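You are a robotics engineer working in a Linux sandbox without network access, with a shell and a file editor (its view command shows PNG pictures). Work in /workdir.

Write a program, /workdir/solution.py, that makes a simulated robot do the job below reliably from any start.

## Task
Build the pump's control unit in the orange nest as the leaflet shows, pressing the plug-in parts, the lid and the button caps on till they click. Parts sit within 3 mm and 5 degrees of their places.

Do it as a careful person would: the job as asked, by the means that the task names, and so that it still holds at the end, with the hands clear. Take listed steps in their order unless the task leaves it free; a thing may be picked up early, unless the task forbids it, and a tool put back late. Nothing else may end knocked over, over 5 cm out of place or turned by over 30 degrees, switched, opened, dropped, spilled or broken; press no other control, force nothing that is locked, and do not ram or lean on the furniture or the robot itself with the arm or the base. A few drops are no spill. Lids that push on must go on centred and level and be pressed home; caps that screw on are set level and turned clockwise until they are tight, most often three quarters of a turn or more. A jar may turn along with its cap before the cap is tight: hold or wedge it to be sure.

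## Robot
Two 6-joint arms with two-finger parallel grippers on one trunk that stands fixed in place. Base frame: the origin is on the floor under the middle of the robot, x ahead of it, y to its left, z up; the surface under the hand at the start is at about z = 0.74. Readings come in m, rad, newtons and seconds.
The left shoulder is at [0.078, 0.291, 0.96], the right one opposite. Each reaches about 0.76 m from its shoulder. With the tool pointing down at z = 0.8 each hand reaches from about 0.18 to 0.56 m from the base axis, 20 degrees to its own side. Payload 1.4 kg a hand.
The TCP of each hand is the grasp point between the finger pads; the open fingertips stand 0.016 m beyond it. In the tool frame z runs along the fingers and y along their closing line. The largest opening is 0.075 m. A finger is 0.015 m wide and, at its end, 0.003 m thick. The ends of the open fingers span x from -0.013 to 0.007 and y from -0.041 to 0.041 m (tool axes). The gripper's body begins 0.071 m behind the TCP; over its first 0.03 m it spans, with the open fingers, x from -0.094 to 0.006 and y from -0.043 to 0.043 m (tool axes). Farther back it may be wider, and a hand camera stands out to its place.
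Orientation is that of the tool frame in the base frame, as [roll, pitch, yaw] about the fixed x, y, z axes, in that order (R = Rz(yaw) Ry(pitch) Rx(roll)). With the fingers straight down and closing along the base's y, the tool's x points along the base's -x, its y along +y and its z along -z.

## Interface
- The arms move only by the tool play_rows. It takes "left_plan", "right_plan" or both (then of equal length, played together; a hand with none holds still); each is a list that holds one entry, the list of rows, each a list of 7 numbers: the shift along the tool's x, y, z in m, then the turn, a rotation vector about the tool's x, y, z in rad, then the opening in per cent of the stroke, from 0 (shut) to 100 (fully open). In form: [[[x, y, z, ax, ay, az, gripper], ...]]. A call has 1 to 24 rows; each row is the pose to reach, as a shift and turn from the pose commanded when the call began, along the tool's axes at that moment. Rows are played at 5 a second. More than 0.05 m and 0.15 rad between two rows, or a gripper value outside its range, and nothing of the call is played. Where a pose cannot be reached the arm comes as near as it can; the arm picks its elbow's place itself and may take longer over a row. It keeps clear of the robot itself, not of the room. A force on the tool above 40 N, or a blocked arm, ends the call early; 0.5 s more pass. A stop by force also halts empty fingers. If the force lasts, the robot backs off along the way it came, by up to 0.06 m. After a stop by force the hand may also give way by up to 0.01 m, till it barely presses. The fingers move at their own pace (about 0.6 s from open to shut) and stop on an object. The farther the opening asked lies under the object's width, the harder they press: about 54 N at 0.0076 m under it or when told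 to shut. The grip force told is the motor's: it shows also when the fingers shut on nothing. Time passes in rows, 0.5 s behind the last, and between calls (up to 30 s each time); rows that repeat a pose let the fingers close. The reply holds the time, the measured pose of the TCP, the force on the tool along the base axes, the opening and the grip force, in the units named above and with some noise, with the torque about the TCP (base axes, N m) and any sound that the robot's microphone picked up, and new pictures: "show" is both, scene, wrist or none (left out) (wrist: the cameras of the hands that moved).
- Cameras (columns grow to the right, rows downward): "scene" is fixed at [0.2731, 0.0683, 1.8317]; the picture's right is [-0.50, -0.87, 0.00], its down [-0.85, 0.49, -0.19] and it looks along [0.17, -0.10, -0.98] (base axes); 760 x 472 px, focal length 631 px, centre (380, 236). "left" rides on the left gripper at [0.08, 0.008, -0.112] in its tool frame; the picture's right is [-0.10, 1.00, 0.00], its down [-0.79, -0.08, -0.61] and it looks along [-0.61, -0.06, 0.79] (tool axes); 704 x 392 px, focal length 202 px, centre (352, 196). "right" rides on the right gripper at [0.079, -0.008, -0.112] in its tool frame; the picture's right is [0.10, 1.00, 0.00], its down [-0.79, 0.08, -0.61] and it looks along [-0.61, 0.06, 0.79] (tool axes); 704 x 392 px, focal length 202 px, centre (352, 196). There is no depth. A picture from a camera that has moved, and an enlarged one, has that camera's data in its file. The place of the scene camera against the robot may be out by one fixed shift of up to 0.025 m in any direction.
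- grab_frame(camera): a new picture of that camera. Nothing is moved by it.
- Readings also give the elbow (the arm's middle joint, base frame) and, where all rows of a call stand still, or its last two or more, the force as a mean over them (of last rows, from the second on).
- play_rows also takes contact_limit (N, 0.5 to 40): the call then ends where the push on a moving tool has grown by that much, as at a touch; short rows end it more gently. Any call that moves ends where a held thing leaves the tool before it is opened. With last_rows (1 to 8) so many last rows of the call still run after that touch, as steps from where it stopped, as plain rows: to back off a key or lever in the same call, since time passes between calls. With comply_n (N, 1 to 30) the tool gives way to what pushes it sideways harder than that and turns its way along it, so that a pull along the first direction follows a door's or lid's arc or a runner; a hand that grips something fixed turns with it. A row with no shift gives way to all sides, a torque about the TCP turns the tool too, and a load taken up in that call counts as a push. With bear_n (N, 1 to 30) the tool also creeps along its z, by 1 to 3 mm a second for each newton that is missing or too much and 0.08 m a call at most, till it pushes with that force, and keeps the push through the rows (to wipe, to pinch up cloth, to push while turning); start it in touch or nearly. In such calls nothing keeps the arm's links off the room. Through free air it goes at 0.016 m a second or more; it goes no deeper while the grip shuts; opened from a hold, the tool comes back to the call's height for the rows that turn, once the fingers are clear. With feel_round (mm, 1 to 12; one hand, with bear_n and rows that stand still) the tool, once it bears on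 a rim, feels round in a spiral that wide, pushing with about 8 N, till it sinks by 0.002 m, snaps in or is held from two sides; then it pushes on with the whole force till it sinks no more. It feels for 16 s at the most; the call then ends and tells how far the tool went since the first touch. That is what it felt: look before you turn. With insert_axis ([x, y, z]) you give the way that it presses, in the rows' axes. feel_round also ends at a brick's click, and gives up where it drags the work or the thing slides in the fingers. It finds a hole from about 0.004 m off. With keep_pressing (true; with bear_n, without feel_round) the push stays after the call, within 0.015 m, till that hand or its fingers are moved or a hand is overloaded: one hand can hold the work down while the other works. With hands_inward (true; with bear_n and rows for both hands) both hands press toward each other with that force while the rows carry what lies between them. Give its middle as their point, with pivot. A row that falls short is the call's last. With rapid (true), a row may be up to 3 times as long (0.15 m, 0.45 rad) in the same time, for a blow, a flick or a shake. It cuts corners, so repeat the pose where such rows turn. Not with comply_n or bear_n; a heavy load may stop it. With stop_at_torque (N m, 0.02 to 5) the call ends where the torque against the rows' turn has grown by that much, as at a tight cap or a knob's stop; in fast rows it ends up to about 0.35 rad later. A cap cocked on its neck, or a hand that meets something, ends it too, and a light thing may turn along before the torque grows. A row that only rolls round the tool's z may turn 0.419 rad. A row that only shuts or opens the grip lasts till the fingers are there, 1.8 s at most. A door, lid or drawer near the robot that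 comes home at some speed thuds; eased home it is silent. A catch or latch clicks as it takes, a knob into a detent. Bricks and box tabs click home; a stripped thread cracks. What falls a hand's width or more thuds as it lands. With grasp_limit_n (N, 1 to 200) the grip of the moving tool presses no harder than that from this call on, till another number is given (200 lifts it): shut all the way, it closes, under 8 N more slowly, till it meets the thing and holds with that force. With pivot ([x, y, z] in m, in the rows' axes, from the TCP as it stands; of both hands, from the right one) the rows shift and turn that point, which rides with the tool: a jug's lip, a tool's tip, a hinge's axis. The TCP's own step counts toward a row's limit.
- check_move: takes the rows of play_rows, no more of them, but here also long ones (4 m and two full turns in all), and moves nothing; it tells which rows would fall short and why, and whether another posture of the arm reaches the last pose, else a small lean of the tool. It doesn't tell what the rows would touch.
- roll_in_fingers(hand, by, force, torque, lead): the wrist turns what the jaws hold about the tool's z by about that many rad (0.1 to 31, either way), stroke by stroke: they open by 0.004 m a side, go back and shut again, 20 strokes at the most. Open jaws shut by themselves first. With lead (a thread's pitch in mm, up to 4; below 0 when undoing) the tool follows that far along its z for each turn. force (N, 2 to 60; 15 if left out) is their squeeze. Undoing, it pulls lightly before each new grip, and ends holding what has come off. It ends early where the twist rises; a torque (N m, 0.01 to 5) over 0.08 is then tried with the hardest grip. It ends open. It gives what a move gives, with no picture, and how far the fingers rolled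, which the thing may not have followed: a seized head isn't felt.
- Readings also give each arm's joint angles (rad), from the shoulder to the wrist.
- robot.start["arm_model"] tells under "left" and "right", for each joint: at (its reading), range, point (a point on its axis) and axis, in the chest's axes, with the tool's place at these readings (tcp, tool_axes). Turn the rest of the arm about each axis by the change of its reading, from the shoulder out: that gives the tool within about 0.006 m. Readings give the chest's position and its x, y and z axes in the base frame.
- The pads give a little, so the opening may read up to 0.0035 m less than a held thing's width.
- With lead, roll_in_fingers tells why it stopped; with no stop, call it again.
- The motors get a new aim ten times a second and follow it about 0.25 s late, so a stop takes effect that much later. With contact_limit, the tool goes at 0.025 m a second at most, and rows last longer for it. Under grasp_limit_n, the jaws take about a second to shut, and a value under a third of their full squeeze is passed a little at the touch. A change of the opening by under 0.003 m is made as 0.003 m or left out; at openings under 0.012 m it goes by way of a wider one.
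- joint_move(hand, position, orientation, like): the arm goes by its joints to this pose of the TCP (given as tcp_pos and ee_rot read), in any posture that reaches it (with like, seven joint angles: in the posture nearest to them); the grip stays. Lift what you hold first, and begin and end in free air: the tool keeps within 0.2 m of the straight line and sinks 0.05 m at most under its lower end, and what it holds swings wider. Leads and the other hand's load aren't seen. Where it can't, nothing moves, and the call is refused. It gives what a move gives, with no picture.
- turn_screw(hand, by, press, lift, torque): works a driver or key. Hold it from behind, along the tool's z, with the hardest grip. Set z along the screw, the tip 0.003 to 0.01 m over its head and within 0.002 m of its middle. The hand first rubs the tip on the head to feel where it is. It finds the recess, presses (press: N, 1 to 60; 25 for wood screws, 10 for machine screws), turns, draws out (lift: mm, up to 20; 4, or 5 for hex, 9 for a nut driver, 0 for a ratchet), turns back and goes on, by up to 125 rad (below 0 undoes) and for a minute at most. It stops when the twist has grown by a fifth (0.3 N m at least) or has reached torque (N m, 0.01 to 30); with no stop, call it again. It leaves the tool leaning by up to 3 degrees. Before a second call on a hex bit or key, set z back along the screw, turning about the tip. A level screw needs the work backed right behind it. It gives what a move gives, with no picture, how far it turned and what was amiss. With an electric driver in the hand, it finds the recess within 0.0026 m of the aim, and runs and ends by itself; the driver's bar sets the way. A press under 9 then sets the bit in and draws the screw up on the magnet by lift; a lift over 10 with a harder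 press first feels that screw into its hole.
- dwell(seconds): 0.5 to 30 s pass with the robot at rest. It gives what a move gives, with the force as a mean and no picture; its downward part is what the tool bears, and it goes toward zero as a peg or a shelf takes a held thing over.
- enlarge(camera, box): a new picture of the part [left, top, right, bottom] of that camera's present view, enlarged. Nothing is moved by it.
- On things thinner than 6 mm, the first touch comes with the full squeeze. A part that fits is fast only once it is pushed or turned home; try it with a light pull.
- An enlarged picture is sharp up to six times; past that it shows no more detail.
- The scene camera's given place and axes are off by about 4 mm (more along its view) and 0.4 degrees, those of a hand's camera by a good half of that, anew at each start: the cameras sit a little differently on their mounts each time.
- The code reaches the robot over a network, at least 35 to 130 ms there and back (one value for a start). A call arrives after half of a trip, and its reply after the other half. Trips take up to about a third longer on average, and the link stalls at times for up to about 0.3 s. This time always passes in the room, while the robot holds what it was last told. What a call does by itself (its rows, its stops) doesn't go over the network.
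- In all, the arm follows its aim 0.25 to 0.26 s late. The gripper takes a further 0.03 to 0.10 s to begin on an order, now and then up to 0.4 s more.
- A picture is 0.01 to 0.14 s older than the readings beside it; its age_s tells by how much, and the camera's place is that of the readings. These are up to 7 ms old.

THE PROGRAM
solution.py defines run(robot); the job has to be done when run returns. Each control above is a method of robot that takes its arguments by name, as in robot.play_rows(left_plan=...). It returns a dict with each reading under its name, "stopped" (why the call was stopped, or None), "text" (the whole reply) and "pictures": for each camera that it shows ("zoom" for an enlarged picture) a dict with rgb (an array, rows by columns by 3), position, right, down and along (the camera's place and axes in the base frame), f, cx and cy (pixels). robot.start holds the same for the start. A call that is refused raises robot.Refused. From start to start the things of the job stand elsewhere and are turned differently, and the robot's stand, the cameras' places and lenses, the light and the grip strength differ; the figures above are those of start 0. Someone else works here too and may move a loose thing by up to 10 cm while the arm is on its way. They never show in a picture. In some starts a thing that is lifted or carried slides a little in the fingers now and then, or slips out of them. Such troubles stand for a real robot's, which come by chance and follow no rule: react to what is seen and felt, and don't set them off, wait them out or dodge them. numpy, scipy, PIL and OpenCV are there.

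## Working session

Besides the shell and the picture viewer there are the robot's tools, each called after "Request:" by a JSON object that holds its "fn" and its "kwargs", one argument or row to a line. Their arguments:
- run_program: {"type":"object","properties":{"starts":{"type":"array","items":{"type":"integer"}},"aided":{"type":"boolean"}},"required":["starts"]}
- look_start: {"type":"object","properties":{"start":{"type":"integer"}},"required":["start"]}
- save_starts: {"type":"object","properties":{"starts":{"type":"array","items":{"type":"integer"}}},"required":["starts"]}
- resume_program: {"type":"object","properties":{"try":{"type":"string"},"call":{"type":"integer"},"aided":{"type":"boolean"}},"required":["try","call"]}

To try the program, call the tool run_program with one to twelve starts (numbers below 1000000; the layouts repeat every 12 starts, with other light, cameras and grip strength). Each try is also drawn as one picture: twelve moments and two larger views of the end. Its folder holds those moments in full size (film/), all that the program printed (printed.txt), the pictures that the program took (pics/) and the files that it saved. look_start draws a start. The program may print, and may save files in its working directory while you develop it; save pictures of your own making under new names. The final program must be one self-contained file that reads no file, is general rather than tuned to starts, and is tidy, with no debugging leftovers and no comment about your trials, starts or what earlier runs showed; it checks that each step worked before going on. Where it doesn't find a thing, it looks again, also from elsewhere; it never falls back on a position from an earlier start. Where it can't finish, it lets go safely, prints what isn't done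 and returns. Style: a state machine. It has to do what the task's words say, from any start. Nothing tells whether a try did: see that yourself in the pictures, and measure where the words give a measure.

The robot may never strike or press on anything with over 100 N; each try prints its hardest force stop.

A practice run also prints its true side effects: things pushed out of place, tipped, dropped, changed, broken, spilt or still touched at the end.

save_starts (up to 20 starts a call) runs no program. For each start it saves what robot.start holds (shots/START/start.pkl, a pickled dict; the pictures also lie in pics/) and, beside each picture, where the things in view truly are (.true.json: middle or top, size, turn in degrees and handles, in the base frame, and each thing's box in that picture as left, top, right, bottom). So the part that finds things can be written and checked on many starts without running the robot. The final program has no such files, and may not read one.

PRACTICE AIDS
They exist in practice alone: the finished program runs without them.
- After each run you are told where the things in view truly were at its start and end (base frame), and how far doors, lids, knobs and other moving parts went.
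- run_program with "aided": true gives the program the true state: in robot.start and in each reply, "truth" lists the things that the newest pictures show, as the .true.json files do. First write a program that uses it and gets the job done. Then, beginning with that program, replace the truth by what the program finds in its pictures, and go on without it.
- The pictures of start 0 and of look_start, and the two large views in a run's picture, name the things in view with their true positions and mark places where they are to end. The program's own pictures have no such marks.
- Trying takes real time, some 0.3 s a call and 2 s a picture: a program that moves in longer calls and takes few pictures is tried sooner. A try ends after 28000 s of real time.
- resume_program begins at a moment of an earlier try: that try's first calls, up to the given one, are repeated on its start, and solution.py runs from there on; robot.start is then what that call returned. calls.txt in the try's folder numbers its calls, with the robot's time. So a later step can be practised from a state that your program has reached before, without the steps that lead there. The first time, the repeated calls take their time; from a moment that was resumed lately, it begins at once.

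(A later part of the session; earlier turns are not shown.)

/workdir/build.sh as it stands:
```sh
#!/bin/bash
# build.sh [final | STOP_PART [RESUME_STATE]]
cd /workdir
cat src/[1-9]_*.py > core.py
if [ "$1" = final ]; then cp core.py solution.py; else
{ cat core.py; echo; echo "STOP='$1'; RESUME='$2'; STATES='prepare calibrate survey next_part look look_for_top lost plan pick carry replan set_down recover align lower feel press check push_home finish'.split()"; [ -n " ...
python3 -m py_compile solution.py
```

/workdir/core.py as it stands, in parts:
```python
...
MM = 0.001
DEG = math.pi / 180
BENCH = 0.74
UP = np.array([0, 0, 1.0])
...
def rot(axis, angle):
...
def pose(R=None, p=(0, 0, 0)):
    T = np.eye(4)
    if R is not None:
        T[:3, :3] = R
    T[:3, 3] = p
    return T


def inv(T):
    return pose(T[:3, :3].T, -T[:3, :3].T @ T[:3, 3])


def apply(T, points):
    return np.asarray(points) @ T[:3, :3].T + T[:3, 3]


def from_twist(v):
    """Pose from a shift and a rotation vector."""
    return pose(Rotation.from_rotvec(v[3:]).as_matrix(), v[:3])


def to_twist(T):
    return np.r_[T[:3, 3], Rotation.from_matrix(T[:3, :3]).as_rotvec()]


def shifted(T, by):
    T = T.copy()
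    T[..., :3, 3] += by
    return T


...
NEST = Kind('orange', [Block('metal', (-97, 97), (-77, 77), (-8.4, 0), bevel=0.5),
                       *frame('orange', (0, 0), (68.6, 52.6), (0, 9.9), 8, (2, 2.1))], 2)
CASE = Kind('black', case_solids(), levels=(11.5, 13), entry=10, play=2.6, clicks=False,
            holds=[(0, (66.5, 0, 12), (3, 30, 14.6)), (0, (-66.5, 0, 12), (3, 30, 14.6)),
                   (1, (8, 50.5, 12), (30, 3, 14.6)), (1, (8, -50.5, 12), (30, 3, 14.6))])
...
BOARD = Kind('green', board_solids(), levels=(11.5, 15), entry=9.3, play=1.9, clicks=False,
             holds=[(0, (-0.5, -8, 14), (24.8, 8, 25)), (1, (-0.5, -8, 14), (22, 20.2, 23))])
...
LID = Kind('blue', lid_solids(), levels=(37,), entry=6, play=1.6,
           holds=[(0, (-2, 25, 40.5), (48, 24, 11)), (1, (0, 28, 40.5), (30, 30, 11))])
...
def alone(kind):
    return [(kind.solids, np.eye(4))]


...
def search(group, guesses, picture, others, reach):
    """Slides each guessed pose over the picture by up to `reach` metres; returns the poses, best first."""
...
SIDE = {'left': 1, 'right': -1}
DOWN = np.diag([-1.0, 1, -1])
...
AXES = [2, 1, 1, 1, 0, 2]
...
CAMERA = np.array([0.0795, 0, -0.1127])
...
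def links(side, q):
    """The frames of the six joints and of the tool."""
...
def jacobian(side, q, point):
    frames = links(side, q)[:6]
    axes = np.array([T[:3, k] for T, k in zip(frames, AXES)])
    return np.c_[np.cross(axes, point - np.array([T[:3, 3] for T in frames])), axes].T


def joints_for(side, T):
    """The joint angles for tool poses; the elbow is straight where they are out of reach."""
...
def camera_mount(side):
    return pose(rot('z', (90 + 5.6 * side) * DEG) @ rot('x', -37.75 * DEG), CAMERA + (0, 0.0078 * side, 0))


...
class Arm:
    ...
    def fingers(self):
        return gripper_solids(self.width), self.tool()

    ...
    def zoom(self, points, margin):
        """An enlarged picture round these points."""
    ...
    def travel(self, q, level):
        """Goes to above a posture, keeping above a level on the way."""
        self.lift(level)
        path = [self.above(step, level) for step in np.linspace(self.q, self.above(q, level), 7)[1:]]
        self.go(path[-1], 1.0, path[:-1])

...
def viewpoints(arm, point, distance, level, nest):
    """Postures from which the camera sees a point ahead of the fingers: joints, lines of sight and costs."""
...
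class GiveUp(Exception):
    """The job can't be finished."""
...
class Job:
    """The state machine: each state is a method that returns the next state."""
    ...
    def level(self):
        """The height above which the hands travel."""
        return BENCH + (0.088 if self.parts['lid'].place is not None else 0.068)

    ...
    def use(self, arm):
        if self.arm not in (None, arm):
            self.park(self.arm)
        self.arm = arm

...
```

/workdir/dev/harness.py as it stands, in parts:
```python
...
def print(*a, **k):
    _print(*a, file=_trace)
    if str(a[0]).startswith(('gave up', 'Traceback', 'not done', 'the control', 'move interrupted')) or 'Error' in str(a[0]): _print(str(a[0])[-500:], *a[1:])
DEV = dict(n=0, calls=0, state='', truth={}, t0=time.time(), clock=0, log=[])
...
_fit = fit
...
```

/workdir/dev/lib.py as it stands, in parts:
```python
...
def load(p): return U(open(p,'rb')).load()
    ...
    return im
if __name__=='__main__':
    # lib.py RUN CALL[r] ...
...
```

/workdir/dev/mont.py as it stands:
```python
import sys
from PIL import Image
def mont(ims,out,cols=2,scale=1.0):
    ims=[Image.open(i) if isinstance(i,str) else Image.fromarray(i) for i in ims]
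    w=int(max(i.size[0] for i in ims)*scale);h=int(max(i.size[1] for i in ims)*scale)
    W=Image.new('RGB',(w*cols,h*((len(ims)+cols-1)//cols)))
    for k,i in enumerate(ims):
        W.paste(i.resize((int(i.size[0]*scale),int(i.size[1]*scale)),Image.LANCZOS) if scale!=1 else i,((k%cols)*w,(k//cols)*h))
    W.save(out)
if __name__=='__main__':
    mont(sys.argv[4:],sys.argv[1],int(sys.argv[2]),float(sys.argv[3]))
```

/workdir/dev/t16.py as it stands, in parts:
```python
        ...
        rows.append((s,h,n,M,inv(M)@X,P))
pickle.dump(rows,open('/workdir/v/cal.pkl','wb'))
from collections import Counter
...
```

```bash
cd /workdir/dev && cat > t17.py <<'EOF'
from lib import *
rows=pickle.load(open('/workdir/v/cal.pkl','rb'))
CAM=pose(None,CAMERA)
def truetool(side,q,x,mode):
    d=x[:6].copy();T0=links(side,q)[6];J=jacobian(side,q,T0[:3,3])
    e=np.zeros(3)
    if 'a' in mode: e=e+x[12]*(J@d)[:3]
    if 'A' in mode: e=e-(J@d)[:3]
    if 'b' in mode: e=e+x[13:16]
    if 't' in mode: e=e+T0[:3,:3]@x[16:19]
    if 'r' in mode: e=e+rot('z',q[0])@x[19:22]
    d=d+np.linalg.solve(J,np.r_[e,0,0,0])
    return links(side,q+d)[6]@CAM@from_twist(x[6:12])@inv(CAM)
SD=np.r_[[0.05]*6,[0.004]*3,[0.005]*3,1,[0.01]*9]
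def solve(s,mode,verbose=False):
    obs=[r for r in rows if r[0]==s];keys=sorted({(r[2],) if r[2]=='nest' else (r[2],*r[5][:2,3].round(3)) for r in obs})
    key=lambda r:keys.index((r[2],) if r[2]=='nest' else (r[2],*r[5][:2,3].round(3)))
    init={key(r):r[5] for r in obs};N=len(SD)
    Q=[joints_for(SIDE[r[1]],r[3]) for r in obs];K=[key(r) for r in obs]
    def res(v,det=False):
        xs={'left':v[:N]*SD,'right':v[N:2*N]*SD};o=v[2*N:].reshape(-1,3);out=[]
        for r,q,k in zip(obs,Q,K):
            Xt=init[k]@pose(rot('z',o[k,2]*0.01),[o[k,0]*.001,o[k,1]*.001,0]);Xp=truetool(SIDE[r[1]],q,xs[r[1]],mode)@r[4]
            out.append(np.r_[(Xp[:3,3]-Xt[:3,3])*1000,np.degrees(to_twist(Xp@inv(Xt))[3:])])
        out=np.array(out)
        if det: return out,xs
        pr=np.array([[0.03,0.03,0.05] if k[0]=='nest' else [2,2,1.5] for k in keys])
        m=(out/[0.7,0.7,0.7,0.2,0.2,0.2]).ravel()
        return np.r_[m/(1+(m/3)**2)**0.25,v[:2*N],(o*pr).ravel()]
    r=least_squares(res,np.zeros(2*N+3*len(keys)),method='lm',max_nfev=500)
    out,xs=res(r.x,True)
    print(s,f'{mode:4s} cost {r.cost:.0f} mad',np.median(np.abs(out),0)*1.48)
    if verbose:
        for h in xs: x=xs[h];print('   ',h,np.degrees(x[:6]).round(1),'cam',(x[6:9]*1000).round(1),'a',round(x[12],2),(x[13:]*1000).round(1))
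if __name__=='__main__':
  for s in map(int,sys.argv[1].split(',')):
    for mode in sys.argv[2].split(','): solve(s,mode,len(mode)>0)
EOF
(python3 t17.py 2,4 ,a,A,Ab,At,Ar > /tmp/a.txt & python3 t17.py 8,10 ,a,A,Ab,At,Ar > /tmp/b.txt; wait; cat /tmp/a.txt /tmp/b.txt | grep cost; grep -h -A2 " a  " /tmp/a.txt /tmp/b.txt | cut -c1-100)
```

```text
2      cost 186 mad [1.06 1.6  1.12 0.26 0.23 0.18]
2 a    cost 158 mad [1.05 1.7  1.01 0.22 0.18 0.17]
2 A    cost 200 mad [0.97 1.9  1.33 0.28 0.17 0.18]
2 Ab   cost 174 mad [0.88 1.58 1.47 0.27 0.18 0.16]
2 At   cost 198 mad [1.   1.72 1.46 0.27 0.17 0.18]
2 Ar   cost 176 mad [0.83 1.28 1.47 0.29 0.18 0.18]
4      cost 243 mad [0.87 2.58 0.6  0.25 0.22 0.19]
4 a    cost 239 mad [0.85 2.47 0.62 0.25 0.14 0.17]
4 A    cost 421 mad [1.01 3.8  1.8  0.39 0.13 0.16]
4 Ab   cost 233 mad [0.81 2.3  1.45 0.3  0.12 0.12]
4 At   cost 400 mad [1.68 3.89 1.84 0.35 0.12 0.16]
4 Ar   cost 241 mad [0.6  1.88 1.45 0.28 0.09 0.16]
8      cost 224 mad [1.14 1.27 1.13 0.29 0.22 0.45]
8 a    cost 220 mad [1.17 1.37 1.23 0.31 0.19 0.46]
8 A    cost 381 mad [1.14 1.83 1.38 0.26 0.15 0.47]
8 Ab   cost 222 mad [0.74 1.79 1.29 0.29 0.1  0.34]
8 At   cost 374 mad [1.37 1.88 1.37 0.23 0.15 0.46]
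8 Ar   cost 226 mad [0.7  2.15 1.26 0.29 0.13 0.39]
10      cost 179 mad [1.21 1.75 1.07 0.42 0.26 0.16]
10 a    cost 173 mad [1.13 1.49 1.04 0.37 0.22 0.17]
10 A    cost 277 mad [0.88 1.76 2.14 0.42 0.22 0.22]
10 Ab   cost 221 mad [0.76 1.08 2.48 0.34 0.24 0.21]
10 At   cost 272 mad [0.91 1.51 2.07 0.43 0.2  0.22]
10 Ar   cost 227 mad [0.88 1.25 2.47 0.33 0.25 0.2 ]
2 a    cost 158 mad [1.05 1.7  1.01 0.22 0.18 0.17]
    left [-0.5 -0.6  2.8 -4.3  0.8 -0.7] cam [ 2.  -1.7 -3.8] a -0.69 [0. 0. 0. 0. 0. 0. 0. 0. 0.]
    right [ 1.   0.2  0.3 -0.9 -2.4  1.2] cam [-2.   1.3 -1.3] a -0.17 [0. 0. 0. 0. 0. 0. 0. 0. 0.]
--
4 a    cost 239 mad [0.85 2.47 0.62 0.25 0.14 0.17]
    left [ 0.2  0.8 -0.8  1.5  0.1  5.1] cam [ 1.7 -0.7 -2.6] a -0.34 [0. 0. 0. 0. 0. 0. 0. 0. 0.]
    right [-0.8  2.  -1.9  3.   0.3  0.3] cam [-1.7 -0.8 -3.5] a 0.01 [0. 0. 0. 0. 0. 0. 0. 0. 0.]
--
8 a    cost 220 mad [1.17 1.37 1.23 0.31 0.19 0.46]
    left [ 0.5  0.6  0.  -0.2 -0.8  0.2] cam [ 0.2  1.3 -6.6] a 0.38 [0. 0. 0. 0. 0. 0. 0. 0. 0.]
    right [-1.   1.9 -2.5  3.4  0.6  2.6] cam [0.5 1.9 0.7] a -0.31 [0. 0. 0. 0. 0. 0. 0. 0. 0.]
--
10 a    cost 173 mad [1.13 1.49 1.04 0.37 0.22 0.17]
    left [-1.1 -1.   2.8 -3.9  2.1 -3. ] cam [ 0.3  1.8 -4.1] a -0.19 [0. 0. 0. 0. 0. 0. 0. 0. 0.]
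    right [ 0.4  1.4 -0.7 -0.6 -1.   0.2] cam [-5.2  1.9  1.4] a -0.5 [0. 0. 0. 0. 0. 0. 0. 0. 0.]
```

```bash
cd /workdir && cat > dev/e3.py <<'EOF'

def survey(self):
    rng=np.random.default_rng(1);out=[]
    things=[('nest',NEST,self.nest)]
    for n,k in (('black case',CASE),('circuit board',BOARD),('blue lid',LID)):
        if n not in DEV['truth']: continue
        t=DEV['truth'][n][-1][1];R=rot('z',t['yaw']*DEG);c=(k.lo+k.hi)/2
        things.append((n,k,pose(R,np.r_[(t['centre']-R@c)[:2],BENCH])))
    for arm in self.arms:
        self.use(arm);seen={}
        for i in range(70):
            n,k,P=things[i%len(things)]
            q,_,cost=viewpoints(arm,P[:3,3],rng.uniform(0.19,0.33),self.level(),self.nest)
            q=q[(q[:,2]>33*DEG)]
            if not len(q): continue
            arm.travel(q[rng.integers(len(q))],self.level())
            pic=arm.zoom(apply(P,k.corners),0.025)
            best=(0,None)
            for dz in (0,-0.01,0.01):
                for T in search(alone(k),[shifted(seen.get(n,P),dz*UP)],pic,[arm.fingers()],0.04):
                    T,s=_fit(alone(k),T,pic,[arm.fingers()],(10,10,10,3,3,3),6*MM)
                    if s>best[0]: best=(s,T)
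                if best[0]>0.62: break
            if best[0]>0.5: seen[n]=best[1];out.append((arm.hand,n,arm.q,inv(pic.T)@best[1],P,best[0],arm.seen_mount,arm.aim))
            pickle.dump(out,open('cal.pkl','wb'))
    raise GiveUp('end')
Job.survey=survey
EOF
EXP=e3 ./build.sh
```

```text
(no output)
```

Request:
{"fn": "run_program", "kwargs": {
  "starts": [3,4],
  "aided": true
}}

```text
start 3: the program ran to its end; ended at 602 s after 304 calls; force stops 0; side effects: none; picture: runs/018_start3/film.png
truly, at the start (base frame, m): black case middle [0.29, 0.307, 0.75], turned -119.0 degrees; heat sink middle [0.477, 0.483, 0.756], turned 155.0 degrees; circuit board middle [0.569, 0.283, 0.754], turned 19.0 degrees; capacitor middle [0.632, -0.285, 0.75], turned -42.0 degrees; relay middle [0.475, -0.034, 0.746], turned 90.0 degrees; fuse carrier middle [0.438, -0.117, 0.746], turned 101.0 degrees; number display middle [0.35, -0.125, 0.749], turned -70.0 degrees; blue lid middle [0.608, -0.159, 0.763], turned -88.0 degrees; red button cap middle [0.405, 0.037, 0.746], turned -48.0 degrees; yellow button cap middle [0.467, -0.226, 0.746], turned -51.0 degrees; white button cap middle [0.591, -0.411, 0.746], turned -83.0 degrees; white button cap middle [0.518, -0.258, 0.746], turned 23.0 degrees
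truly, at the end (base frame, m): black case middle [0.29, 0.307, 0.75], turned -119.0 degrees; heat sink middle [0.477, 0.483, 0.756], turned 155.0 degrees; circuit board middle [0.569, 0.283, 0.754], turned 19.0 degrees; capacitor middle [0.632, -0.285, 0.75], turned -42.0 degrees; relay middle [0.475, -0.034, 0.746], turned 90.0 degrees; fuse carrier middle [0.438, -0.117, 0.746], turned 101.0 degrees; number display middle [0.35, -0.125, 0.749], turned -70.0 degrees; blue lid middle [0.608, -0.159, 0.763], turned -88.0 degrees; red button cap middle [0.405, 0.037, 0.746], turned -48.0 degrees; yellow button cap middle [0.467, -0.226, 0.746], turned -51.0 degrees; white button cap middle [0.591, -0.411, 0.746], turned -83.0 degrees; white button cap middle [0.518, -0.258, 0.746], turned 23.0 degrees
gave up: end

start 4: the program ran to its end; ended at 621 s after 304 calls; force stops 0; side effects: none; picture: runs/018_start4/film.png
truly, at the start (base frame, m): black case middle [0.313, 0.242, 0.75], turned 16.0 degrees; heat sink middle [0.606, 0.239, 0.756], turned 101.0 degrees; circuit board middle [0.629, 0.467, 0.754], turned 95.0 degrees; capacitor middle [0.646, 0.102, 0.75], turned -117.0 degrees; relay middle [0.518, -0.284, 0.746], turned 47.0 degrees; fuse carrier middle [0.354, -0.149, 0.746], turned 55.0 degrees; number display middle [0.409, -0.018, 0.749], turned -68.0 degrees; blue lid middle [0.558, -0.066, 0.763], turned 18.0 degrees; red button cap middle [0.292, -0.01, 0.746], turned 137.0 degrees; yellow button cap middle [0.496, -0.384, 0.746], turned -41.0 degrees; white button cap middle [0.735, -0.16, 0.746], turned 19.0 degrees; white button cap middle [0.497, -0.239, 0.746], turned 20.0 degrees
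truly, at the end (base frame, m): black case middle [0.313, 0.242, 0.75], turned 16.0 degrees; heat sink middle [0.606, 0.239, 0.756], turned 101.0 degrees; circuit board middle [0.629, 0.467, 0.754], turned 95.0 degrees; capacitor middle [0.646, 0.102, 0.75], turned -117.0 degrees; number display middle [0.409, -0.018, 0.749], turned -68.0 degrees; blue lid middle [0.558, -0.066, 0.763], turned 18.0 degrees; white button cap middle [0.735, -0.16, 0.746], turned 19.0 degrees; white button cap middle [0.497, -0.239, 0.746], turned 20.0 degrees
gave up: end
```

```bash
cd /workdir/dev && cat > t18.py <<'EOF'
from lib import *
def tq(side,q):
    F=links(side,q)
    masses=[(1,1.2,apply(F[1],[0,0,0.132])),(2,1.0,apply(F[2],[0.12,0,0.05])),(3,0.45,apply(F[3],[0,0,-0.05])),(4,0.35,apply(F[4],[0,0,-0.03])),(5,0.7,apply(F[5],[0,0,-0.07]))]
    return np.array([sum(np.cross(p-F[j][:3,3],[0,0,-9.81*m])@F[j][:3,AXES[j]] for k,m,p in masses if k>=j) for j in range(6)])
TERMS=dict(o=[0.05]*6,m=[0.0005]*3+[0.005]*3,b=[0.01]*3,t=[0.01]*3,r=[0.01]*3,a=[1],W=[0.05]*3,T=[0.05]*3,g=[0,0.004,0.006,0.02,0.02,0],s=[0.003]*6,d=[0.003]*6,z=[0.003]*3,L=[0.01]*4,c=[0.02]*6,C=[0.03]*6)
def model(side,pre,x,mode):
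    q,T0,J,Ji,tau,dq,mount=pre
    d=x['o'].copy() if 'o' in x else np.zeros(6)
    if 'g' in x: d=d+x['g']*tau
    if 's' in x: d=d+x['s']*np.tanh(tau/0.05)
    if 'd' in x: d=d+x['d']*np.tanh(dq/0.002)
    if 'C' in x: d=d+x['C']*(q-np.array([-0.4*side,0.7,1.4,0.7,0,0]))
    e=np.zeros(6)
    if 'a' in x: e[:3]+=(x['a'][0]-1)*(J@x['o'])[:3]
    if 'A' in mode: e[:3]-=(J@x['o'])[:3]
    if 'b' in x: e[:3]+=x['b']
    if 't' in x: e[:3]+=T0[:3,:3]@x['t']
    if 'r' in x: e[:3]+=rot('z',q[0])@x['r']
    if 'W' in x: e[3:]+=x['W']
    if 'T' in x: e[3:]+=T0[:3,:3]@x['T']
    T=links(side,q+d+Ji@e)[6]
    return T@from_twist(x['m'])@mount
def solve(run,mode,verbose=False):
    obs=load(f'/workdir/runs/{run}/cal.pkl');keys=sorted({r[1] for r in obs});init={r[1]:r[4] for r in obs}
    names=[k for k in TERMS if k in mode+'m'];SD=np.concatenate([TERMS[k] for k in names]);N=len(SD);cut=np.cumsum([len(TERMS[k]) for k in names])[:-1]
    pre=[]
    for h,n,q,rel,P,sh,mount,aim in obs:
        T0=links(SIDE[h],q)[6];J=jacobian(SIDE[h],q,T0[:3,3]);pre.append((q,T0,J,np.linalg.inv(J),tq(SIDE[h],q),aim-q,mount))
    def res(v,det=False):
        xs={h:dict(zip(names,np.split(v[i*N:(i+1)*N]*SD,cut))) for i,h in enumerate(SIDE)};o=v[2*N:].reshape(-1,3);out=[]
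        X=[init[k]@pose(rot('z',o[i,2]*0.01),[o[i,0]*.001,o[i,1]*.001,0]) for i,k in enumerate(keys)]
        for r,p in zip(obs,pre):
            Xt=X[keys.index(r[1])];Xp=model(SIDE[r[0]],p,xs[r[0]],mode)@r[3];R=Xp[:3,:3]@Xt[:3,:3].T
            Z=rot('z',-p[0][0])
            out.append(np.r_[Z@(Xp[:3,3]-Xt[:3,3])*1000,Z@[R[2,1]-R[1,2],R[0,2]-R[2,0],R[1,0]-R[0,1]]/2/DEG])
        out=np.array(out)
        if det: return out,xs,X
        pr=np.array([[0.03,0.03,0.05] if k=='nest' else [3,3,2] for k in keys])
        m=(out/[0.7,0.7,0.7,0.2,0.2,0.2]).ravel()
        return np.r_[m/(1+(m/3)**2)**0.25,v[:2*N],(o*pr).ravel()]
    r=least_squares(res,np.zeros(2*N+3*len(keys)),max_nfev=12)
    out,xs,X=res(r.x,True)
    print(run,f'{mode:6s} n={len(obs)} cost {r.cost:.0f} mad',np.median(np.abs(out),0)*1.48,'nest',(X[keys.index('nest')][:2,3]*1000).round(1),flush=True)
    if verbose:
        for h in xs: print('   ',h,' '.join(f'{k}={(v*(1000 if k in "btrm" else 1 if k=="a" else 1/DEG)).round(2 if k in "agsdC" else 1)}' for k,v in xs[h].items()))
    return out,obs,pre
if __name__=='__main__':
    for mode in sys.argv[2].split(','): solve(sys.argv[1],mode,'v' in mode)
EOF
(python3 t18.py 018_start3 ov,oav,oabv,oAbv,Wbv,Ttv > /tmp/a.txt & python3 t18.py 018_start4 ov,oav,oabv,oAbv,Wbv,Ttv > /tmp/b.txt; wait; cat /tmp/a.txt /tmp/b.txt | cut -c1-170)
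```

```text
018_start3 ov     n=121 cost 1840 mad [1.79 2.67 2.29 0.26 0.48 0.15] nest [514.8 101.2]
    left o=[ 0.1  1.6 -2.1  4.1  1.1 -2.5] m=[-0.2  0.   4.9 -1.   7.4  0.3]
    right o=[-0.4  2.  -2.1  4.3 -1.1 -1.8] m=[-0.3 -0.2  0.7 -2.5  3.2  1.2]
018_start3 oav    n=121 cost 1809 mad [1.62 2.64 2.56 0.24 0.44 0.15] nest [515.2 101. ]
    left o=[ 0.2  1.8 -2.   4.   1.1 -2.6] m=[ 0.1  0.2  4.4 -0.2  6.4  0. ] a=[0.8]
    right o=[-0.5  2.  -2.1  4.2 -1.1 -1.7] m=[-0.3 -0.2  0.6 -2.9  2.9  0.9] a=[0.96]
018_start3 oabv   n=121 cost 671 mad [0.83 0.85 1.86 0.33 0.33 0.13] nest [519.9 101.5]
    left o=[-0.1 -0.   0.5  3.3  1.2 -2. ] m=[-0.  -0.4 -0.6 -0.7  5.4  2.3] b=[18.  -2.4 -3.4] a=[1.11]
    right o=[ 0.6  0.6  0.3  3.3 -1.4 -2.5] m=[-0.6 -0.1 -1.  -0.1  2.5  0.8] b=[19.9 -0.5  2.8] a=[1.27]
018_start3 oAbv   n=121 cost 2612 mad [2.27 4.36 5.87 0.24 0.4  0.15] nest [520.3  99. ]
    left o=[ 0.2  1.3  1.3  1.3  1.3 -2. ] m=[2.1 1.4 4.7 1.1 4.4 4.8] b=[ 2.6  2.6 -4. ]
    right o=[ 0.4  1.5  1.5  1.5 -1.5 -2.5] m=[ 1.3  1.  -1.9 -2.1  1.  -4. ] b=[  6.   -9.3 -14.6]
018_start3 Wbv    n=121 cost 4969 mad [2.47 8.34 6.61 2.14 0.42 0.23] nest [519.6  98.5]
    left m=[ 2.2  1.8  4.6 -1.9  7.6 45.2] b=[ 1.7  2.5 -3.5] W=[1.7 3.4 0.8]
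    right m=[ 1.3  1.1 -2.8 -3.3  2.9 35.4] b=[  5.   -8.6 -15.3] W=[-3.8  2.3 -0.6]
018_start3 Ttv    n=121 cost 10392 mad [8.32 9.29 8.63 0.69 5.12 0.39] nest [522.9  99.8]
    left m=[-1.3  0.3 -0.7 17.8 13.7 -0.9] t=[7.1 4.1 8.6] T=[-2.5  0.3  1.9]
    right m=[ -0.7   2.9  -1.1  56.6   1.  -12.2] t=[14.8 -8.2 10.4] T=[-2.8  1.   2.4]
018_start4 ov     n=120 cost 1326 mad [1.52 1.54 1.55 0.35 0.38 0.18] nest [516.7  97.3]
    left o=[ 0.3  0.5 -0.3  1.5  0.   4.5] m=[ 0.1 -0.6  2.1  1.5  5.2  1.7]
    right o=[-0.8  1.1 -0.8  2.8  0.1 -0.1] m=[ 0.1  0.1  0.3 -0.6  0.8 -0.5]
018_start4 oav    n=120 cost 1324 mad [1.5  1.5  1.55 0.36 0.37 0.18] nest [516.8  97.1]
    left o=[ 0.3  0.5 -0.3  1.5  0.   4.6] m=[ 0.2 -0.9  2.1  1.6  4.9  2.6] a=[0.89]
    right o=[-0.8  1.1 -0.9  2.9  0.1 -0.1] m=[ 0.   0.1  0.3 -0.7  1.  -0.6] a=[1.03]
018_start4 oabv   n=120 cost 678 mad [0.51 0.81 1.53 0.44 0.31 0.13] nest [520.  100.2]
    left o=[-0.2 -0.2  0.6  1.3 -0.   4.6] m=[-0.1  0.9 -0.6 -0.3  3.3 -6.7] b=[12.2  5.  -1.7] a=[1.46]
    right o=[ 0.   0.4  0.1  2.7 -0.1 -0.6] m=[-0.3  0.1 -0.9  0.7  0.5 -0.2] b=[11.7 -0.3 -1.6] a=[1.13]
018_start4 oAbv   n=120 cost 1522 mad [1.37 3.11 1.96 0.39 0.3  0.14] nest [521.3  98.5]
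    left o=[-0.   0.6  0.6  0.6  0.1  4.7] m=[ 1.6 -3.7  1.5  1.7  2.6 -1.4] b=[ 1.8  4.7 -3. ]
    right o=[-0.1  1.1  1.1  1.1 -0.1 -0.6] m=[ 1.4  0.8  0.4 -0.2 -0.7 -0.7] b=[ 3.7 -9.5 -8.9]
018_start4 Wbv    n=120 cost 2693 mad [1.47 4.82 2.16 1.29 0.37 0.16] nest [521.2  97.7]
    left m=[  1.1  -4.1   1.3   2.5   8.  -76.9] b=[ 1.2  4.5 -3. ] W=[0.4 1.5 0.1]
    right m=[ 1.4  0.8  0.6 -0.5  1.7 11.9] b=[ 3.1 -9.8 -8.8] W=[-2.4  2.1 -0.3]
018_start4 Ttv    n=120 cost 5969 mad [5.95 7.   4.18 0.6  2.92 0.19] nest [523.3  96.7]
    left m=[-0.2 -0.4 -0.4 -5.7  0.3  0.7] t=[ 3.  -2.4  4.7] T=[ 0.3  0.7 -5.2]
    right m=[-1.   0.3 -0.1  0.9 -3.1 -1.3] t=[14.  -4.   6.6] T=[-0.2  0.6  0.5]
```

```bash
cd /workdir/dev && (python3 t18.py 018_start3 obv,obgv,obsv,obdv,obgsv,obgsdv,obgsdCv > /tmp/a.txt & python3 t18.py 018_start4 obv,obgv,obsv,obdv,obgsv,obgsdv,obgsdCv > /tmp/b.txt; wait; cat /tmp/a.txt /tmp/b.txt | grep cost| cut -c1-170; grep -h -A2 "obgsdv" /tmp/a.txt /tmp/b.txt | grep -v cost)
```

```text
018_start3 obv    n=121 cost 713 mad [0.88 0.94 1.67 0.31 0.34 0.13] nest [519.9 101.5]
018_start3 obgv   n=121 cost 485 mad [0.69 0.75 0.84 0.3  0.17 0.12] nest [519.5 101.5]
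018_start3 obsv   n=121 cost 619 mad [0.58 0.85 1.39 0.31 0.31 0.11] nest [519.7 101.4]
018_start3 obdv   n=121 cost 546 mad [0.65 0.49 1.54 0.31 0.3  0.1 ] nest [520.2  99.3]
018_start3 obgsv  n=121 cost 462 mad [0.52 0.7  0.99 0.28 0.17 0.1 ] nest [519.4 101.5]
018_start3 obgsdv n=121 cost 334 mad [0.3  0.42 0.99 0.26 0.19 0.08] nest [519.6  99.9]
018_start3 obgsdCv n=121 cost 326 mad [0.28 0.4  0.88 0.27 0.16 0.08] nest [519.4 100. ]
018_start4 obv    n=120 cost 716 mad [0.68 0.99 1.41 0.44 0.3  0.13] nest [520.2  99.9]
018_start4 obgv   n=120 cost 560 mad [0.58 0.81 1.09 0.35 0.2  0.13] nest [520.2 100.1]
018_start4 obsv   n=120 cost 641 mad [0.56 0.82 1.21 0.36 0.31 0.14] nest [520.1  99.8]
018_start4 obdv   n=120 cost 602 mad [0.56 0.7  1.25 0.36 0.29 0.09] nest [520.2  98.8]
018_start4 obgsv  n=120 cost 534 mad [0.5  0.79 1.08 0.33 0.2  0.13] nest [520.  100.2]
018_start4 obgsdv n=120 cost 428 mad [0.34 0.48 0.93 0.28 0.17 0.1 ] nest [519.9  99.3]
018_start4 obgsdCv n=120 cost 416 mad [0.33 0.51 0.97 0.29 0.16 0.09] nest [519.8  99.5]
    left o=[-0.1 -1.3  0.6  3.5  1.3 -2. ] m=[-0.2 -0.2 -0.2  0.7  4.3  1.3] b=[17.3 -3.5 -5.9] g=[-0.    0.07  0.02  0.26 -0.69 -0.  ] s=[-0.   -0.    0.    0.13  0.12 -0.  ] d=[-0.17 -0.04 -0.   -0.02 -0.06 -0.04]
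    right o=[ 0.5 -2.8  1.   3.8 -1.4 -2.5] m=[-0.4  0.4  0.3 -0.9  1.6 -1.4] b=[18.5  0.2 -8.9] g=[ 0.    0.14  0.05  0.37 -0.23 -0.  ] s=[ 0.   -0.01  0.    0.01  0.15  0.  ] d=[-0.17 -0.06 -0.04 -0.05 -0.09 -0.07]
--
    left o=[-0.2 -1.9  1.2  1.4  0.   5.1] m=[-0.  -0.2 -0.8  0.6  2.2  0.1] b=[11.2  4.6 -5.5] g=[-0.    0.09 -0.02  0.22 -1.24 -0.  ] s=[ 0.   -0.01  0.    0.14  0.14  0.  ] d=[-0.12 -0.03  0.02 -0.01 -0.03 -0.03]
    right o=[ 0.  -1.  -0.2  3.  -0.1 -0.6] m=[-0.4  0.1  0.2  0.4 -0.4 -0.5] b=[10.6 -0.7 -5.2] g=[-0.    0.08  0.04  0.42  0.11 -0.  ] s=[ 0.   -0.   -0.    0.01  0.13  0.  ] d=[-0.17 -0.09 -0.03 -0.01 -0.07 -0.04]
```

```bash
cd /workdir
cd dev && cat > t19.py <<'EOF'
from t18 import *
import t18
FIX=dict(g=np.array([0,0.1,0.03,0.3,0,0])*DEG,s=np.array([0,0,0,0.07,0.135,0])*DEG,d=-np.array([0.16,0.06,0.02,0.03,0.06,0.045])*DEG)
_m=t18.model;last={}
def model(side,pre,x,mode):
    last[side]=x;return _m(side,pre,{**FIX,**x},mode)
t18.model=model
rows=pickle.load(open('/workdir/v/cal.pkl','rb'))
for s in (2,8,10):
    os.makedirs(f'/tmp/c{s}',exist_ok=True)
    pickle.dump([(h,n,joints_for(SIDE[h],M),inv(camera_mount(SIDE[h]))@rel,P,1,camera_mount(SIDE[h]),joints_for(SIDE[h],M)) for k,h,n,M,rel,P in rows if k==s],open(f'/tmp/c{s}/cal.pkl','wb'))
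X=[]
for run in ('018_start3','018_start4','../../tmp/c2','../../tmp/c8','../../tmp/c10'):
    solve(run,'obv');X+=[(s,dict(last[s])) for s in (1,-1)]
pickle.dump(X,open('/tmp/X.pkl','wb'))
for p in [(x,y,z) for x in (0.3,0.4,0.5) for y in (0.1,0.2,0.3) for z in (0.78,1.0)]:
    E=[]
    for s,x in X:
        T0=pose(DOWN,(p[0],p[1]*s,p[2]));q=joints_for(s,T0);J=jacobian(s,q,T0[:3,3])
        T=_m(s,(q,T0,J,np.linalg.inv(J),tq(s,q),q*0,np.eye(4)),{**FIX,**x,'m':np.zeros(6)},'')
        E.append((T[:3,3]-T0[:3,3])*1000*(1,s,1))
    print(p,np.mean(E,0).round(1),np.std(E,0).round(1),np.sqrt(np.mean(np.square(E[:4]),0)).round(1))
EOF
python3 t19.py
```

```text
018_start3 obv    n=121 cost 375 mad [0.36 0.42 0.82 0.34 0.19 0.08] nest [519.5 100.2]
018_start4 obv    n=120 cost 486 mad [0.35 0.47 1.05 0.32 0.2  0.07] nest [519.8  99.6]
../../tmp/c2 obv    n=24 cost 479 mad [1.12 1.03 0.93 0.22 0.13 0.19] nest [521.4   0.3]
../../tmp/c8 obv    n=29 cost 183 mad [0.73 0.99 0.93 0.24 0.19 0.28] nest [571.   51.2]
../../tmp/c10 obv    n=28 cost 158 mad [0.57 1.21 1.01 0.49 0.13 0.2 ] nest [521.3 100.5]
(0.3, 0.1, 0.78) [ 2.7  3.6 -1. ] [2.  5.6 1.1] [2.9 9.1 1.3]
(0.3, 0.1, 1.0) [ 0.9  4.9 -1.3] [1.4 5.  1.1] [2.2 9.7 1.8]
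(0.3, 0.2, 0.78) [ 2.1  2.5 -0.9] [2.8 3.  1. ] [1.1 5.5 1.1]
(0.3, 0.2, 1.0) [-0.4  3.3 -1.5] [1.4 2.7 1.5] [1.1 6.  1.8]
(0.3, 0.3, 0.78) [ 1.5  0.8 -0.8] [3.1 1.  1. ] [0.4 0.7 0.9]
(0.3, 0.3, 1.0) [-1.3  0.8 -1.4] [1.5 1.  1.6] [1.9 0.7 1.7]
(0.4, 0.1, 0.78) [ 1.7  3.1 -1.1] [1.4 4.1 1.2] [1.5 7.1 1.5]
(0.4, 0.1, 1.0) [ 0.6  3.6 -1.4] [1.5 3.8 1. ] [1.5 7.3 1.8]
(0.4, 0.2, 0.78) [ 1.2  1.9 -0.8] [2.1 2.1 1.1] [0.5 3.9 1.1]
(0.4, 0.2, 1.0) [-0.3  2.3 -1. ] [1.4 1.9 0.9] [1.1 4.  1.3]
(0.4, 0.3, 0.78) [ 0.8  0.5 -0.6] [2.3 0.8 1. ] [0.6 0.7 0.9]
(0.4, 0.3, 1.0) [-0.9  0.5 -0.9] [1.4 0.8 0.9] [1.5 0.7 1.1]
(0.5, 0.1, 0.78) [-0.4  3.1 -2.3] [2.4 3.9 1.5] [3.4 6.9 2.7]
(0.5, 0.1, 1.0) [-503.3  211.4 -306.8] [241.4 100.4 291.1] [558.9 234.  474.4]
(0.5, 0.2, 0.78) [ 0.5  1.5 -1.6] [1.3 1.6 1.4] [1.3 2.8 1.8]
(0.5, 0.2, 1.0) [-326.2   79.9 -290.8] [259.9  50.9 210.1] [323.1  55.8 345.1]
(0.5, 0.3, 0.78) [ 0.3  0.2 -1.3] [1.4 1.  1.3] [1.3 1.1 1.6]
(0.5, 0.3, 1.0) [-408.3    2.3 -331.3] [159.5   3.3 240. ] [442.4   3.7 323.9]
```

```bash
cd /workdir; ls; ls src dev runs; wc -l src/*
```

```text
__pycache__
build.sh
core.py
dev
pics
runs
shots
solution.py
src
start0
v
dev:
col.py
crop.py
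e1.py
e2.py
e3.py
ex1.py
ex2.py
ex3.py
ex4.py
ex5.py
ex6.py
ex7.py
ex8.py
fit.py
geo.py
harness.py
kin0.py
lib.py
mont.py
pm.py
rect.py
solid.py
t1.py
t10.py
t11.py
t12.py
t13.py
t14.py
t15.py
t16.py
t17.py
t18.py
t19.py
t2.py
t3.py
t4.py
t5.py
t6.py
t7.py
t8.py
t9.py

runs:
002_start6
004_start0
005_start2
005_start8
006_start10
006_start2
006_start4
006_start8
007_start2
008_start2
009_start0
009_start3
010_start3
010_start4
011_start3
012_start3
012_start4
013_start0
013_start1
013_start10
013_start11
013_start2
013_start3
013_start4
013_start5
013_start6
013_start7
013_start8
013_start9
014_start3
014_start5
015_start3
016_start3
017_start3
018_start3
018_start4

src:
1_geo.py
2_solid.py
3_parts.py
4_vision.py
5_arm.py
6_plan.py
7_job.py
   75 src/1_geo.py
  154 src/2_solid.py
  133 src/3_parts.py
  297 src/4_vision.py
  317 src/5_arm.py
  193 src/6_plan.py
  519 src/7_job.py
 1688 total
```

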